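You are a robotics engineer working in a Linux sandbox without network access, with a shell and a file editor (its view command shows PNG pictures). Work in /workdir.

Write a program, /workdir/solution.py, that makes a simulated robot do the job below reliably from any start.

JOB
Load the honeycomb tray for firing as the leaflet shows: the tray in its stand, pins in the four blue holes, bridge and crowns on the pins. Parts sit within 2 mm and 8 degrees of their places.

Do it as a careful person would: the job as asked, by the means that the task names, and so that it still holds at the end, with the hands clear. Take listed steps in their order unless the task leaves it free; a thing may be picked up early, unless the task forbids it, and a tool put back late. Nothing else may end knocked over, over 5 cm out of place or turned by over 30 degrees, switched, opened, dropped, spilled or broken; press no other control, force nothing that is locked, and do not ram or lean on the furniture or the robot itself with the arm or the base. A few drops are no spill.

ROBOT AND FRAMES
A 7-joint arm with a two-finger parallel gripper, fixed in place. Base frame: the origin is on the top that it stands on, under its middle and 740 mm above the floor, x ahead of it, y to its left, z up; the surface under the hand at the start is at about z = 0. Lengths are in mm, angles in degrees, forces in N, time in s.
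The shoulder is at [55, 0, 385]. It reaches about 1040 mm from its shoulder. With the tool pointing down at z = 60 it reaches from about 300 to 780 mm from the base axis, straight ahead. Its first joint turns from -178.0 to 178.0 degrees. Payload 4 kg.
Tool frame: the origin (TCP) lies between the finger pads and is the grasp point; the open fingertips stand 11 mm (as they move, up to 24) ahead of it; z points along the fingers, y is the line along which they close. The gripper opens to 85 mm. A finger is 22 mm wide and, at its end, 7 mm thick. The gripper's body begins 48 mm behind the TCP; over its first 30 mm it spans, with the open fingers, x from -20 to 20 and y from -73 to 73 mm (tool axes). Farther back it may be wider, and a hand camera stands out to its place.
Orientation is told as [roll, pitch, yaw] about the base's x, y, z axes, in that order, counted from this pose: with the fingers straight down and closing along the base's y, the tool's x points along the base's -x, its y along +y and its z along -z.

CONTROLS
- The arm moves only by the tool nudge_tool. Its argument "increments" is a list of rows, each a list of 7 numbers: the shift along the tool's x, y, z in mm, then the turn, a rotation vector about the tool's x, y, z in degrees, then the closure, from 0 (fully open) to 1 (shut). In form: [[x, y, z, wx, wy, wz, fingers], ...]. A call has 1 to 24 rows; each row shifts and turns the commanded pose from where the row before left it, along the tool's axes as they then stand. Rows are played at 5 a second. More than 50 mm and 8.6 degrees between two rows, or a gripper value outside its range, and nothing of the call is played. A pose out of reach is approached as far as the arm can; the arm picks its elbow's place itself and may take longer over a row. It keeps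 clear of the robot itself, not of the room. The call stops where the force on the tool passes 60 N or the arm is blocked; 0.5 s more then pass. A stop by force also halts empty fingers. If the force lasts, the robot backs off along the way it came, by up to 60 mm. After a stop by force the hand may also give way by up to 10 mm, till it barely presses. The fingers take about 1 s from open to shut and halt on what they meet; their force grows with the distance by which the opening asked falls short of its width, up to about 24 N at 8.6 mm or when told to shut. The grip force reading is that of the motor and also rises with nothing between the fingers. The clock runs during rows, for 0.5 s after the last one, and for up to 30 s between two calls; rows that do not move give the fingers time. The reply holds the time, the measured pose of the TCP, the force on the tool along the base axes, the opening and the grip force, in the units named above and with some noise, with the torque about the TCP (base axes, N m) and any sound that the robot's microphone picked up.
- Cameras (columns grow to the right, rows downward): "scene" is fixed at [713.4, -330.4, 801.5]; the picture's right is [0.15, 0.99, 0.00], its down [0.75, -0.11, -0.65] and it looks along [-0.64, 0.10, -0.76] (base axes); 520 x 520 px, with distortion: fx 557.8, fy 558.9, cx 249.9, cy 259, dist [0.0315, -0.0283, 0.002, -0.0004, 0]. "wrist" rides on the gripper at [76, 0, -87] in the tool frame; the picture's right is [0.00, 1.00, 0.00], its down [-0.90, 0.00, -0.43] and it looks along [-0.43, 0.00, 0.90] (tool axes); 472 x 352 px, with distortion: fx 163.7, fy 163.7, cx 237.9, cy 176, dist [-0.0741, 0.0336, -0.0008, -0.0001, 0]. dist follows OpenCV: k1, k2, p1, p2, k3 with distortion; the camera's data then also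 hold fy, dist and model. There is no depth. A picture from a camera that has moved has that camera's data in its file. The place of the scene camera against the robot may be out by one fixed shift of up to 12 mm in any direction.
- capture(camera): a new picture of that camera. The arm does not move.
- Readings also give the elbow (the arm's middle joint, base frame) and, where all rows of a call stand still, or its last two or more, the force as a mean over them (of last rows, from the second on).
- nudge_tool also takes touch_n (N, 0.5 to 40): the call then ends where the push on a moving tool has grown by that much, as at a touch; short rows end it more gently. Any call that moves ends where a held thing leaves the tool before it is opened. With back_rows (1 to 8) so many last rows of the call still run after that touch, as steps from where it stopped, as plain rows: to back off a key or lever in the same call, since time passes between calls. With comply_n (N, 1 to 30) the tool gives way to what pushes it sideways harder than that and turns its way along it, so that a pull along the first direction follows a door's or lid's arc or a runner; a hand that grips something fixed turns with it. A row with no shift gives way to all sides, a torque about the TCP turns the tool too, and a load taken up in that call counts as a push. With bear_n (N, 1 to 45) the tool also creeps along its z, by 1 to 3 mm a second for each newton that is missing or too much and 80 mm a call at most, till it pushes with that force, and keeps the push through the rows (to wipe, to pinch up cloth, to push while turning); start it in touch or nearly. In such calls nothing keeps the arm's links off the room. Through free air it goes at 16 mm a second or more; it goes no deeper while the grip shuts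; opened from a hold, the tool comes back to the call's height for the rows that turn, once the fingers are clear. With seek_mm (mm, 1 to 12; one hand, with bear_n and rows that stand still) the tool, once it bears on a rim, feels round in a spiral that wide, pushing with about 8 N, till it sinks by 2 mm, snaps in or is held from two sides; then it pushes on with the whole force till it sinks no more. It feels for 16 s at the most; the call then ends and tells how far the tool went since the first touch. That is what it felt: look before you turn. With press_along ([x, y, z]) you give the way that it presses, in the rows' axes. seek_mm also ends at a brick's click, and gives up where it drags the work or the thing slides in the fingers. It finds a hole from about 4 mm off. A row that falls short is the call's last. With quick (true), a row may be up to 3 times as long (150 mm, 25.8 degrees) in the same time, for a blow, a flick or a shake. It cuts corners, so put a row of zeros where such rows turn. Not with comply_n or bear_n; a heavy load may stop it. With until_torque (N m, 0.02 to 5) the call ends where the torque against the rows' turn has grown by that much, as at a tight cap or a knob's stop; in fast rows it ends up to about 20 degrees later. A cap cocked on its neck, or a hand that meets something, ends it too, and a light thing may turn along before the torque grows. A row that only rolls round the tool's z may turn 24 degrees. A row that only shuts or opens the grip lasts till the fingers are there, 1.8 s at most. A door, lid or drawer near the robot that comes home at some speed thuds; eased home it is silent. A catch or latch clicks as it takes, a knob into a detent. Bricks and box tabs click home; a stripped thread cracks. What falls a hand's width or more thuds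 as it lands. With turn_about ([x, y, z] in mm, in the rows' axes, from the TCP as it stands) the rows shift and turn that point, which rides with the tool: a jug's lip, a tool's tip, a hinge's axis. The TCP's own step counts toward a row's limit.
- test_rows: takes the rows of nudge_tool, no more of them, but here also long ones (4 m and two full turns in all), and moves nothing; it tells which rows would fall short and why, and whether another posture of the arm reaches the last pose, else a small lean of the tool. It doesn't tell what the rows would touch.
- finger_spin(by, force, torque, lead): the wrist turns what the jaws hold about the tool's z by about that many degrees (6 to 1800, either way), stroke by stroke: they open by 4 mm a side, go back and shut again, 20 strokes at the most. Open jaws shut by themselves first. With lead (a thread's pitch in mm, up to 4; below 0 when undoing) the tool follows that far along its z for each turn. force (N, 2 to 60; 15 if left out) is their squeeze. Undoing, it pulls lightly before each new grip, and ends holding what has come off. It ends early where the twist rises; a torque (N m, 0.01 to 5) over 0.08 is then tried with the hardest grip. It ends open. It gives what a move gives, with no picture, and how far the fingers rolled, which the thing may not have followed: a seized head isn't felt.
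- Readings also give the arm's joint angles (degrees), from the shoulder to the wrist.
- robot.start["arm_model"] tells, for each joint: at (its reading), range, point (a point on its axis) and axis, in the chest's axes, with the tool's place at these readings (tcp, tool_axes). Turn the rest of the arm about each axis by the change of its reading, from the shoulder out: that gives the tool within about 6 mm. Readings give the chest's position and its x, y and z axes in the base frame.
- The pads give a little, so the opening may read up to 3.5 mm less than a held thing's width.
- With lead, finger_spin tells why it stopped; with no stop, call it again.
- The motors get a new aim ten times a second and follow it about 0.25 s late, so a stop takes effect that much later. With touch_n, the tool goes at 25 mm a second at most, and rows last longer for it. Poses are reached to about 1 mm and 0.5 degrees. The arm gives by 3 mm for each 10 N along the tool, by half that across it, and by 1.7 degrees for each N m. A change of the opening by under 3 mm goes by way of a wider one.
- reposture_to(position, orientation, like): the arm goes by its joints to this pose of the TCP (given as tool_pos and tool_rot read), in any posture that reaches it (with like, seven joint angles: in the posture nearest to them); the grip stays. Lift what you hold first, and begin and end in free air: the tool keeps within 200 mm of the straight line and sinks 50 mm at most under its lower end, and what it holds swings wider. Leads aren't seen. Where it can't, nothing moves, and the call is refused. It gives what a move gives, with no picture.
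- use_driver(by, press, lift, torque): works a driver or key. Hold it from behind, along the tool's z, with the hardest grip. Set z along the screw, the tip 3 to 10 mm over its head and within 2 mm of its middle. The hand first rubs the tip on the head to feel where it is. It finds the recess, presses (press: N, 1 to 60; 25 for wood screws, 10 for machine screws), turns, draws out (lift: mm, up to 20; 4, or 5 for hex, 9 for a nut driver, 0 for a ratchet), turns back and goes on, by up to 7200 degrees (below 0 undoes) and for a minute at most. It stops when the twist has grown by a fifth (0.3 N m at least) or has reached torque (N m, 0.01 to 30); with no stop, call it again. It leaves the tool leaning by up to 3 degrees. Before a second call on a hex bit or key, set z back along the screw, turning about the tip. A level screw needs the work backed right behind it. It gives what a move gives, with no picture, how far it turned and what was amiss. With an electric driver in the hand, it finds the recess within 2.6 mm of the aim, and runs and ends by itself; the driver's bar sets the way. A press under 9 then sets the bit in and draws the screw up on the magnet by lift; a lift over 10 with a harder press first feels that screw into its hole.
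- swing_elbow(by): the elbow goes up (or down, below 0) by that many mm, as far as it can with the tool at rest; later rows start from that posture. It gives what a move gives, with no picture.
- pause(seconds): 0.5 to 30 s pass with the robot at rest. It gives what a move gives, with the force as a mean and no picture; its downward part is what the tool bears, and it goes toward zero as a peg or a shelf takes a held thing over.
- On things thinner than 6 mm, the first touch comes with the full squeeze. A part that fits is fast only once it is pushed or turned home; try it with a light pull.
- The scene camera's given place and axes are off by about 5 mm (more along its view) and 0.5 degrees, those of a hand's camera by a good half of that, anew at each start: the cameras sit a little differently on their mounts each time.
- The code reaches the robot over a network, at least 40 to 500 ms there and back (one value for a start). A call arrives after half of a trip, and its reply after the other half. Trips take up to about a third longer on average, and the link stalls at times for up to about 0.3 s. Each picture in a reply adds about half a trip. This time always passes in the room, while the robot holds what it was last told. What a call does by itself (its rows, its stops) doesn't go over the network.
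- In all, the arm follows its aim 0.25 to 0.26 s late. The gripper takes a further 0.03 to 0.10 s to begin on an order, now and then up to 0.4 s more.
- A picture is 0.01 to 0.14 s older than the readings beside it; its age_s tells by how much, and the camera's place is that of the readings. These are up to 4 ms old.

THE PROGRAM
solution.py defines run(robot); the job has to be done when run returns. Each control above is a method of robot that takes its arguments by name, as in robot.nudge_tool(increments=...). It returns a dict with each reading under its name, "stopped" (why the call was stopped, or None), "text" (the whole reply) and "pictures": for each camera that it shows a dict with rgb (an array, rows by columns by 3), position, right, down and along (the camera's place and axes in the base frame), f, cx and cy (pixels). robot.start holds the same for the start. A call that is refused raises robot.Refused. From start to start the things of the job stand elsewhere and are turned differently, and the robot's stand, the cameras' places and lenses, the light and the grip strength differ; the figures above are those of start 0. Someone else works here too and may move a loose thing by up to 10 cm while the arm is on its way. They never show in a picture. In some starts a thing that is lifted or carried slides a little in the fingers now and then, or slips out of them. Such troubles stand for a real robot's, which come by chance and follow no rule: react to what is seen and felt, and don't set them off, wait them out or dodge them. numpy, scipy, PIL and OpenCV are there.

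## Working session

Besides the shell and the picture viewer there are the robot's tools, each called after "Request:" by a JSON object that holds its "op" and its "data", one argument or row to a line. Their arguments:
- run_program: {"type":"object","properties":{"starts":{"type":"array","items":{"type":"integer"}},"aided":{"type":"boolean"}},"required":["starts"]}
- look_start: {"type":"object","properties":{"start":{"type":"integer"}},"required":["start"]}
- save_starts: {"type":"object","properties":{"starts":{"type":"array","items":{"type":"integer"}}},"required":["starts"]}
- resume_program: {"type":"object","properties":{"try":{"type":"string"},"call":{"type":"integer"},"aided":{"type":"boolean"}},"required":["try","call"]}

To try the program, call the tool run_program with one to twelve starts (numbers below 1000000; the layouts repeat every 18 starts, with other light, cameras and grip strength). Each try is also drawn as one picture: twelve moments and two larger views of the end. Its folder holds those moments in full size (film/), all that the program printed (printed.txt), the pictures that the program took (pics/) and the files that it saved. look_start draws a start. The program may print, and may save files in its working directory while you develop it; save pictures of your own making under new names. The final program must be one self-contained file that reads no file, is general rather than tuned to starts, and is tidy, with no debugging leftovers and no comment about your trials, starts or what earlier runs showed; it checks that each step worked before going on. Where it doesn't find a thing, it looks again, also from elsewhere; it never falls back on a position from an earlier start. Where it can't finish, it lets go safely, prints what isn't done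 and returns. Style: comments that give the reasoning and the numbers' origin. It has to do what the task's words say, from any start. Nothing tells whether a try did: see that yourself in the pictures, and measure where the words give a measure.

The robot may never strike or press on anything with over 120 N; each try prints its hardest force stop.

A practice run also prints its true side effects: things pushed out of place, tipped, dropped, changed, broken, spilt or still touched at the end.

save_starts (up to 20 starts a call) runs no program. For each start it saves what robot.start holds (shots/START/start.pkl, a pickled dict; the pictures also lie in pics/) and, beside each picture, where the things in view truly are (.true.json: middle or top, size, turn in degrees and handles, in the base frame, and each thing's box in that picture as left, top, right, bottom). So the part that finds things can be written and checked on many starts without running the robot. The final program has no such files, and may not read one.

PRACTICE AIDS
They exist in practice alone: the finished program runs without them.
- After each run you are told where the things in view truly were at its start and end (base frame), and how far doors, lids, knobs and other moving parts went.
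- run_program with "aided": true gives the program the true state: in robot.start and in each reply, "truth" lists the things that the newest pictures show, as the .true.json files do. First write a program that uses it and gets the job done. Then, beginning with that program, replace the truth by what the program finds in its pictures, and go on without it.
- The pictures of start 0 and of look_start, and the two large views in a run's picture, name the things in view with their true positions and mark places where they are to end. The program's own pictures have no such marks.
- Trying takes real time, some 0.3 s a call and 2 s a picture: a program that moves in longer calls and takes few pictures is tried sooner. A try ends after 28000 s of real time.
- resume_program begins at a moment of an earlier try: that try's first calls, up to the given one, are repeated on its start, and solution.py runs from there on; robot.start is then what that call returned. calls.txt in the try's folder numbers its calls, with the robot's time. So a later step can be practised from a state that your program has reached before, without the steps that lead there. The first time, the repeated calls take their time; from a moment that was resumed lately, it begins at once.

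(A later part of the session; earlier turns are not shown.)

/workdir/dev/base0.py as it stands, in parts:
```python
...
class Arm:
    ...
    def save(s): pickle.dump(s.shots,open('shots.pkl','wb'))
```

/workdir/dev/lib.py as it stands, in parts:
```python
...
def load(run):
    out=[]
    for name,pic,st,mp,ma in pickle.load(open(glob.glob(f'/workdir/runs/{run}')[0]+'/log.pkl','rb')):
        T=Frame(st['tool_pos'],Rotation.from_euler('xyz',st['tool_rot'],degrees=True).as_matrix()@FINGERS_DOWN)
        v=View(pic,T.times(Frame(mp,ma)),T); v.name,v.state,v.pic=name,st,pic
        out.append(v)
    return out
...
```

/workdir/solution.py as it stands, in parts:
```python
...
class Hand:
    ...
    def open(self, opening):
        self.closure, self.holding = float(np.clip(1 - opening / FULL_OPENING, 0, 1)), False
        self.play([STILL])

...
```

Request:
{"op": "run_program", "data": {
  "starts": [198,199,200,201,202,203,204,205,206,207,208,209]
}}

```text
start 198: the program ran to its end; ended at 382 s after 225 calls; force stops 0; side effects: none; picture: runs/070_start198/film.png
truly, at the start (base frame, mm): honeycomb tray middle [226.0, -206.0, 7.0], turned -5.0 degrees; firing pin middle [226.0, -452.0, 20.0], turned -45.0 degrees; firing pin middle [204.0, -430.0, 20.0], turned -45.0 degrees; firing pin middle [181.0, -407.0, 20.0], turned -45.0 degrees; firing pin middle [249.0, -475.0, 20.0], turned -45.0 degrees; unglazed crown middle [57.0, -283.0, 19.0], turned 135.0 degrees; unglazed crown middle [29.0, -254.0, 19.0], turned 135.0 degrees; porcelain bridge middle [85.0, -226.0, 19.0], turned 135.0 degrees
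truly, at the end (base frame, mm): honeycomb tray middle [145.0, -322.0, 29.0], turned 135.0 degrees; unglazed crown middle [145.0, -300.0, 51.0], turned 135.0 degrees; unglazed crown middle [166.0, -322.0, 51.0], turned 133.0 degrees; porcelain bridge middle [134.0, -332.0, 51.0], turned 135.0 degrees; steel tray stand middle [145.0, -322.0, 16.0], turned 135.0 degrees; firing board middle [145.0, -322.0, 10.0], turned 135.0 degrees; leaflet middle [-29.0, -507.0, 133.0], turned 133.0 degrees

start 199: the program ran to its end; ended at 342 s after 209 calls; force stops 0; side effects: none; picture: runs/070_start199/film.png
truly, at the start (base frame, mm): honeycomb tray middle [358.0, -341.0, 7.0], turned -13.0 degrees; firing pin middle [226.0, -452.0, 20.0], turned -45.0 degrees; firing pin middle [204.0, -430.0, 20.0], turned -45.0 degrees; firing pin middle [181.0, -407.0, 20.0], turned -45.0 degrees; firing pin middle [249.0, -475.0, 20.0], turned -45.0 degrees; unglazed crown middle [57.0, -283.0, 19.0], turned 135.0 degrees; unglazed crown middle [29.0, -254.0, 19.0], turned 135.0 degrees; porcelain bridge middle [85.0, -226.0, 19.0], turned 135.0 degrees; steel tray stand middle [145.0, -322.0, 16.0], turned 135.0 degrees; firing board middle [145.0, -322.0, 10.0], turned 135.0 degrees; leaflet middle [-138.0, -420.0, 133.0], turned 141.0 degrees
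truly, at the end (base frame, mm): honeycomb tray middle [145.0, -322.0, 29.0], turned 135.0 degrees; unglazed crown middle [146.0, -300.0, 51.0], turned 135.0 degrees; unglazed crown middle [167.0, -321.0, 51.0], turned 135.0 degrees; porcelain bridge middle [135.0, -332.0, 51.0], turned 135.0 degrees; steel tray stand middle [145.0, -322.0, 16.0], turned 135.0 degrees; firing board middle [145.0, -322.0, 10.0], turned 135.0 degrees; leaflet middle [-138.0, -420.0, 133.0], turned 141.0 degrees

start 200: the program ran to its end; ended at 375 s after 234 calls; force stops 0; side effects: none; picture: runs/070_start200/film.png
truly, at the start (base frame, mm): honeycomb tray middle [212.0, -525.0, 10.0], turned 37.0 degrees; firing pin middle [226.0, -452.0, 20.0], turned -45.0 degrees; firing pin middle [204.0, -430.0, 20.0], turned -45.0 degrees; firing pin middle [181.0, -407.0, 20.0], turned -45.0 degrees; firing pin middle [249.0, -475.0, 20.0], turned -45.0 degrees; unglazed crown middle [57.0, -283.0, 19.0], turned 135.0 degrees; unglazed crown middle [29.0, -254.0, 19.0], turned 135.0 degrees; porcelain bridge middle [85.0, -226.0, 19.0], turned 135.0 degrees; steel tray stand middle [145.0, -322.0, 16.0], turned 135.0 degrees; firing board middle [145.0, -322.0, 10.0], turned 135.0 degrees; folded teal shirt middle [470.0, -652.0, 29.0], turned 136.0 degrees; folded teal shirt middle [467.0, -659.0, 9.0], turned 134.0 degrees
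truly, at the end (base frame, mm): honeycomb tray middle [146.0, -322.0, 29.0], turned 135.0 degrees; firing pin middle [142.0, -339.0, 40.0], turned -45.0 degrees; firing pin middle [146.0, -300.0, 40.0], turned -45.0 degrees; firing pin middle [167.0, -322.0, 40.0], turned -45.0 degrees; unglazed crown middle [146.0, -300.0, 51.0], turned 134.0 degrees; unglazed crown middle [167.0, -321.0, 51.0], turned 135.0 degrees; porcelain bridge middle [135.0, -332.0, 51.0], turned 135.0 degrees; steel tray stand middle [145.0, -322.0, 16.0], turned 135.0 degrees; firing board middle [145.0, -322.0, 10.0], turned 135.0 degrees; leaflet middle [-74.0, -487.0, 133.0], turned 135.0 degrees

start 201: the program ran to its end; ended at 395 s after 227 calls; force stops 0; side effects: none; picture: runs/070_start201/film.png
truly, at the start (base frame, mm): honeycomb tray middle [315.0, -431.0, 13.0], turned -8.0 degrees; firing pin middle [226.0, -453.0, 20.0], turned -45.0 degrees; firing pin middle [204.0, -430.0, 20.0], turned -45.0 degrees; firing pin middle [181.0, -407.0, 20.0], turned -45.0 degrees; firing pin middle [249.0, -475.0, 20.0], turned -45.0 degrees; unglazed crown middle [57.0, -283.0, 19.0], turned 135.0 degrees; unglazed crown middle [28.0, -254.0, 19.0], turned 135.0 degrees; porcelain bridge middle [85.0, -226.0, 19.0], turned 135.0 degrees; steel tray stand middle [145.0, -322.0, 16.0], turned 135.0 degrees; firing board middle [145.0, -322.0, 10.0], turned 135.0 degrees; leaflet middle [-117.0, -452.0, 133.0], turned 127.0 degrees
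truly, at the end (base frame, mm): honeycomb tray middle [145.0, -322.0, 29.0], turned 135.0 degrees; unglazed crown middle [145.0, -300.0, 51.0], turned 134.0 degrees; unglazed crown middle [167.0, -322.0, 51.0], turned 134.0 degrees; porcelain bridge middle [135.0, -332.0, 51.0], turned 135.0 degrees; steel tray stand middle [145.0, -322.0, 16.0], turned 135.0 degrees; firing board middle [145.0, -322.0, 10.0], turned 135.0 degrees; leaflet middle [-117.0, -452.0, 133.0], turned 127.0 degrees

start 202: the program ran to its end; ended at 401 s after 239 calls; force stops 0; side effects: none; picture: runs/070_start202/film.png
truly, at the start (base frame, mm): honeycomb tray middle [199.0, -198.0, 7.0], turned -11.0 degrees; firing pin middle [226.0, -452.0, 20.0], turned -45.0 degrees; firing pin middle [204.0, -430.0, 20.0], turned -45.0 degrees; firing pin middle [181.0, -407.0, 20.0], turned -45.0 degrees; firing pin middle [249.0, -475.0, 20.0], turned -45.0 degrees; unglazed crown middle [57.0, -283.0, 19.0], turned 135.0 degrees; unglazed crown middle [29.0, -254.0, 19.0], turned 135.0 degrees; porcelain bridge middle [85.0, -226.0, 19.0], turned 135.0 degrees; steel tray stand middle [145.0, -322.0, 16.0], turned 135.0 degrees; firing board middle [145.0, -322.0, 10.0], turned 135.0 degrees
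truly, at the end (base frame, mm): honeycomb tray middle [145.0, -322.0, 29.0], turned 135.0 degrees; unglazed crown middle [145.0, -301.0, 51.0], turned 135.0 degrees; unglazed crown middle [167.0, -322.0, 51.0], turned 135.0 degrees; porcelain bridge middle [135.0, -332.0, 51.0], turned 135.0 degrees; steel tray stand middle [145.0, -322.0, 16.0], turned 135.0 degrees; firing board middle [145.0, -322.0, 10.0], turned 135.0 degrees; leaflet middle [-48.0, -476.0, 133.0], turned 147.0 degrees

start 203: the program ran to its end; ended at 346 s after 227 calls; force stops 0; side effects: none; picture: runs/070_start203/film.png
truly, at the start (base frame, mm): honeycomb tray middle [26.0, -378.0, 7.0], turned 66.0 degrees; firing pin middle [226.0, -452.0, 20.0], turned -45.0 degrees; firing pin middle [204.0, -430.0, 20.0], turned -45.0 degrees; firing pin middle [181.0, -407.0, 20.0], turned -45.0 degrees; firing pin middle [249.0, -475.0, 20.0], turned -45.0 degrees; unglazed crown middle [57.0, -283.0, 19.0], turned 135.0 degrees; unglazed crown middle [29.0, -254.0, 19.0], turned 135.0 degrees; porcelain bridge middle [85.0, -226.0, 19.0], turned 135.0 degrees; leaflet middle [-63.0, -513.0, 133.0], turned 138.0 degrees; steel tray stand middle [145.0, -322.0, 16.0], turned 135.0 degrees; firing board middle [145.0, -322.0, 10.0], turned 135.0 degrees
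truly, at the end (base frame, mm): honeycomb tray middle [145.0, -322.0, 29.0], turned 135.0 degrees; unglazed crown middle [145.0, -301.0, 51.0], turned 134.0 degrees; unglazed crown middle [166.0, -322.0, 51.0], turned 134.0 degrees; porcelain bridge middle [135.0, -332.0, 51.0], turned 135.0 degrees; steel tray stand middle [145.0, -322.0, 16.0], turned 135.0 degrees; firing board middle [145.0, -322.0, 10.0], turned 135.0 degrees; leaflet middle [-63.0, -513.0, 133.0], turned 138.0 degrees

start 204: the simulator could not run this start; take another

start 205: the program ran to its end; ended at 353 s after 233 calls; force stops 0; side effects: none; picture: runs/070_start205/film.png
truly, at the start (base frame, mm): honeycomb tray middle [243.0, -238.0, 7.0], turned -140.0 degrees; firing pin middle [226.0, -452.0, 20.0], turned -45.0 degrees; firing pin middle [204.0, -430.0, 20.0], turned -45.0 degrees; firing pin middle [181.0, -407.0, 20.0], turned -45.0 degrees; firing pin middle [249.0, -475.0, 20.0], turned -45.0 degrees; unglazed crown middle [57.0, -283.0, 19.0], turned 135.0 degrees; unglazed crown middle [29.0, -254.0, 19.0], turned 135.0 degrees; porcelain bridge middle [85.0, -226.0, 19.0], turned 135.0 degrees
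truly, at the end (base frame, mm): honeycomb tray middle [145.0, -322.0, 29.0], turned 135.0 degrees; unglazed crown middle [145.0, -301.0, 51.0], turned 132.0 degrees; unglazed crown middle [167.0, -322.0, 51.0], turned 134.0 degrees; porcelain bridge middle [135.0, -333.0, 51.0], turned 135.0 degrees; steel tray stand middle [145.0, -322.0, 16.0], turned 135.0 degrees; firing board middle [145.0, -322.0, 10.0], turned 135.0 degrees; leaflet middle [-47.0, -490.0, 133.0], turned 125.0 degrees

start 206: the program ran to its end; ended at 338 s after 215 calls; force stops 0; side effects: none; picture: runs/070_start206/film.png
truly, at the start (base frame, mm): honeycomb tray middle [325.0, -423.0, 13.0], turned 128.0 degrees; firing pin middle [226.0, -452.0, 20.0], turned -45.0 degrees; firing pin middle [204.0, -430.0, 20.0], turned -45.0 degrees; firing pin middle [181.0, -407.0, 20.0], turned -45.0 degrees; firing pin middle [249.0, -475.0, 20.0], turned -45.0 degrees; unglazed crown middle [57.0, -283.0, 19.0], turned 135.0 degrees; unglazed crown middle [29.0, -254.0, 19.0], turned 135.0 degrees; porcelain bridge middle [85.0, -226.0, 19.0], turned 135.0 degrees; steel tray stand middle [145.0, -322.0, 16.0], turned 135.0 degrees; firing board middle [145.0, -322.0, 10.0], turned 135.0 degrees; folded teal shirt middle [470.0, -652.0, 29.0], turned 136.0 degrees; folded teal shirt middle [467.0, -659.0, 9.0], turned 134.0 degrees
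truly, at the end (base frame, mm): honeycomb tray middle [146.0, -322.0, 29.0], turned 135.0 degrees; unglazed crown middle [146.0, -300.0, 51.0], turned 135.0 degrees; unglazed crown middle [167.0, -321.0, 51.0], turned 135.0 degrees; porcelain bridge middle [135.0, -332.0, 51.0], turned 135.0 degrees; steel tray stand middle [145.0, -322.0, 16.0], turned 135.0 degrees; firing board middle [145.0, -322.0, 10.0], turned 135.0 degrees; leaflet middle [9.0, -524.0, 133.0], turned 129.0 degrees

start 207: the program ran to its end; ended at 398 s after 224 calls; force stops 0; side effects: none; picture: runs/070_start207/film.png
truly, at the start (base frame, mm): honeycomb tray middle [263.0, -420.0, 13.0], turned -51.0 degrees; firing pin middle [226.0, -453.0, 20.0], turned -45.0 degrees; firing pin middle [204.0, -430.0, 20.0], turned -45.0 degrees; firing pin middle [181.0, -407.0, 20.0], turned -45.0 degrees; firing pin middle [249.0, -475.0, 20.0], turned -45.0 degrees; unglazed crown middle [57.0, -283.0, 19.0], turned 135.0 degrees; unglazed crown middle [28.0, -254.0, 19.0], turned 135.0 degrees; porcelain bridge middle [85.0, -226.0, 19.0], turned 135.0 degrees; steel tray stand middle [145.0, -322.0, 16.0], turned 135.0 degrees; folded teal shirt middle [470.0, -652.0, 29.0], turned 136.0 degrees; firing board middle [145.0, -322.0, 10.0], turned 135.0 degrees; folded teal shirt middle [467.0, -659.0, 9.0], turned 134.0 degrees
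truly, at the end (base frame, mm): honeycomb tray middle [146.0, -322.0, 29.0], turned 135.0 degrees; unglazed crown middle [146.0, -300.0, 51.0], turned 135.0 degrees; unglazed crown middle [167.0, -322.0, 51.0], turned 134.0 degrees; porcelain bridge middle [135.0, -332.0, 51.0], turned 135.0 degrees; steel tray stand middle [145.0, -322.0, 16.0], turned 135.0 degrees; firing board middle [145.0, -322.0, 10.0], turned 135.0 degrees; leaflet middle [-87.0, -471.0, 133.0], turned 145.0 degrees

start 208: the program ran to its end; ended at 427 s after 223 calls; force stops 0; side effects: none; picture: runs/070_start208/film.png
truly, at the start (base frame, mm): honeycomb tray middle [325.0, -257.0, 7.0], turned -12.0 degrees; unglazed crown middle [57.0, -283.0, 19.0], turned 135.0 degrees; unglazed crown middle [29.0, -254.0, 19.0], turned 135.0 degrees; porcelain bridge middle [85.0, -226.0, 19.0], turned 135.0 degrees; leaflet middle [-58.0, -527.0, 133.0], turned 134.0 degrees; steel tray stand middle [145.0, -322.0, 16.0], turned 135.0 degrees; firing board middle [145.0, -322.0, 10.0], turned 135.0 degrees
truly, at the end (base frame, mm): honeycomb tray middle [145.0, -321.0, 29.0], turned 135.0 degrees; unglazed crown middle [146.0, -300.0, 51.0], turned 135.0 degrees; unglazed crown middle [167.0, -321.0, 51.0], turned 134.0 degrees; porcelain bridge middle [135.0, -332.0, 51.0], turned 135.0 degrees; steel tray stand middle [145.0, -322.0, 16.0], turned 135.0 degrees; firing board middle [145.0, -322.0, 10.0], turned 135.0 degrees; leaflet middle [-58.0, -527.0, 133.0], turned 134.0 degrees

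start 209: the program ran to its end; ended at 341 s after 220 calls; force stops 0; side effects: none; picture: runs/070_start209/film.png
truly, at the start (base frame, mm): honeycomb tray middle [182.0, -480.0, 11.0], turned 63.0 degrees; firing pin middle [226.0, -452.0, 20.0], turned -45.0 degrees; firing pin middle [204.0, -430.0, 20.0], turned -45.0 degrees; firing pin middle [181.0, -407.0, 20.0], turned -45.0 degrees; firing pin middle [249.0, -475.0, 20.0], turned -45.0 degrees; unglazed crown middle [57.0, -283.0, 19.0], turned 135.0 degrees; unglazed crown middle [29.0, -254.0, 19.0], turned 135.0 degrees; porcelain bridge middle [85.0, -226.0, 19.0], turned 135.0 degrees; leaflet middle [-90.0, -453.0, 133.0], turned 128.0 degrees; steel tray stand middle [145.0, -322.0, 16.0], turned 135.0 degrees
truly, at the end (base frame, mm): honeycomb tray middle [145.0, -322.0, 29.0], turned 135.0 degrees; firing pin middle [141.0, -339.0, 40.0], turned -45.0 degrees; firing pin middle [166.0, -322.0, 40.0], turned -45.0 degrees; unglazed crown middle [145.0, -300.0, 51.0], turned 135.0 degrees; unglazed crown middle [167.0, -322.0, 51.0], turned 134.0 degrees; porcelain bridge middle [134.0, -333.0, 51.0], turned 135.0 degrees; steel tray stand middle [145.0, -322.0, 16.0], turned 135.0 degrees; firing board middle [145.0, -322.0, 10.0], turned 135.0 degrees; leaflet middle [-90.0, -453.0, 133.0], turned 128.0 degrees
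```

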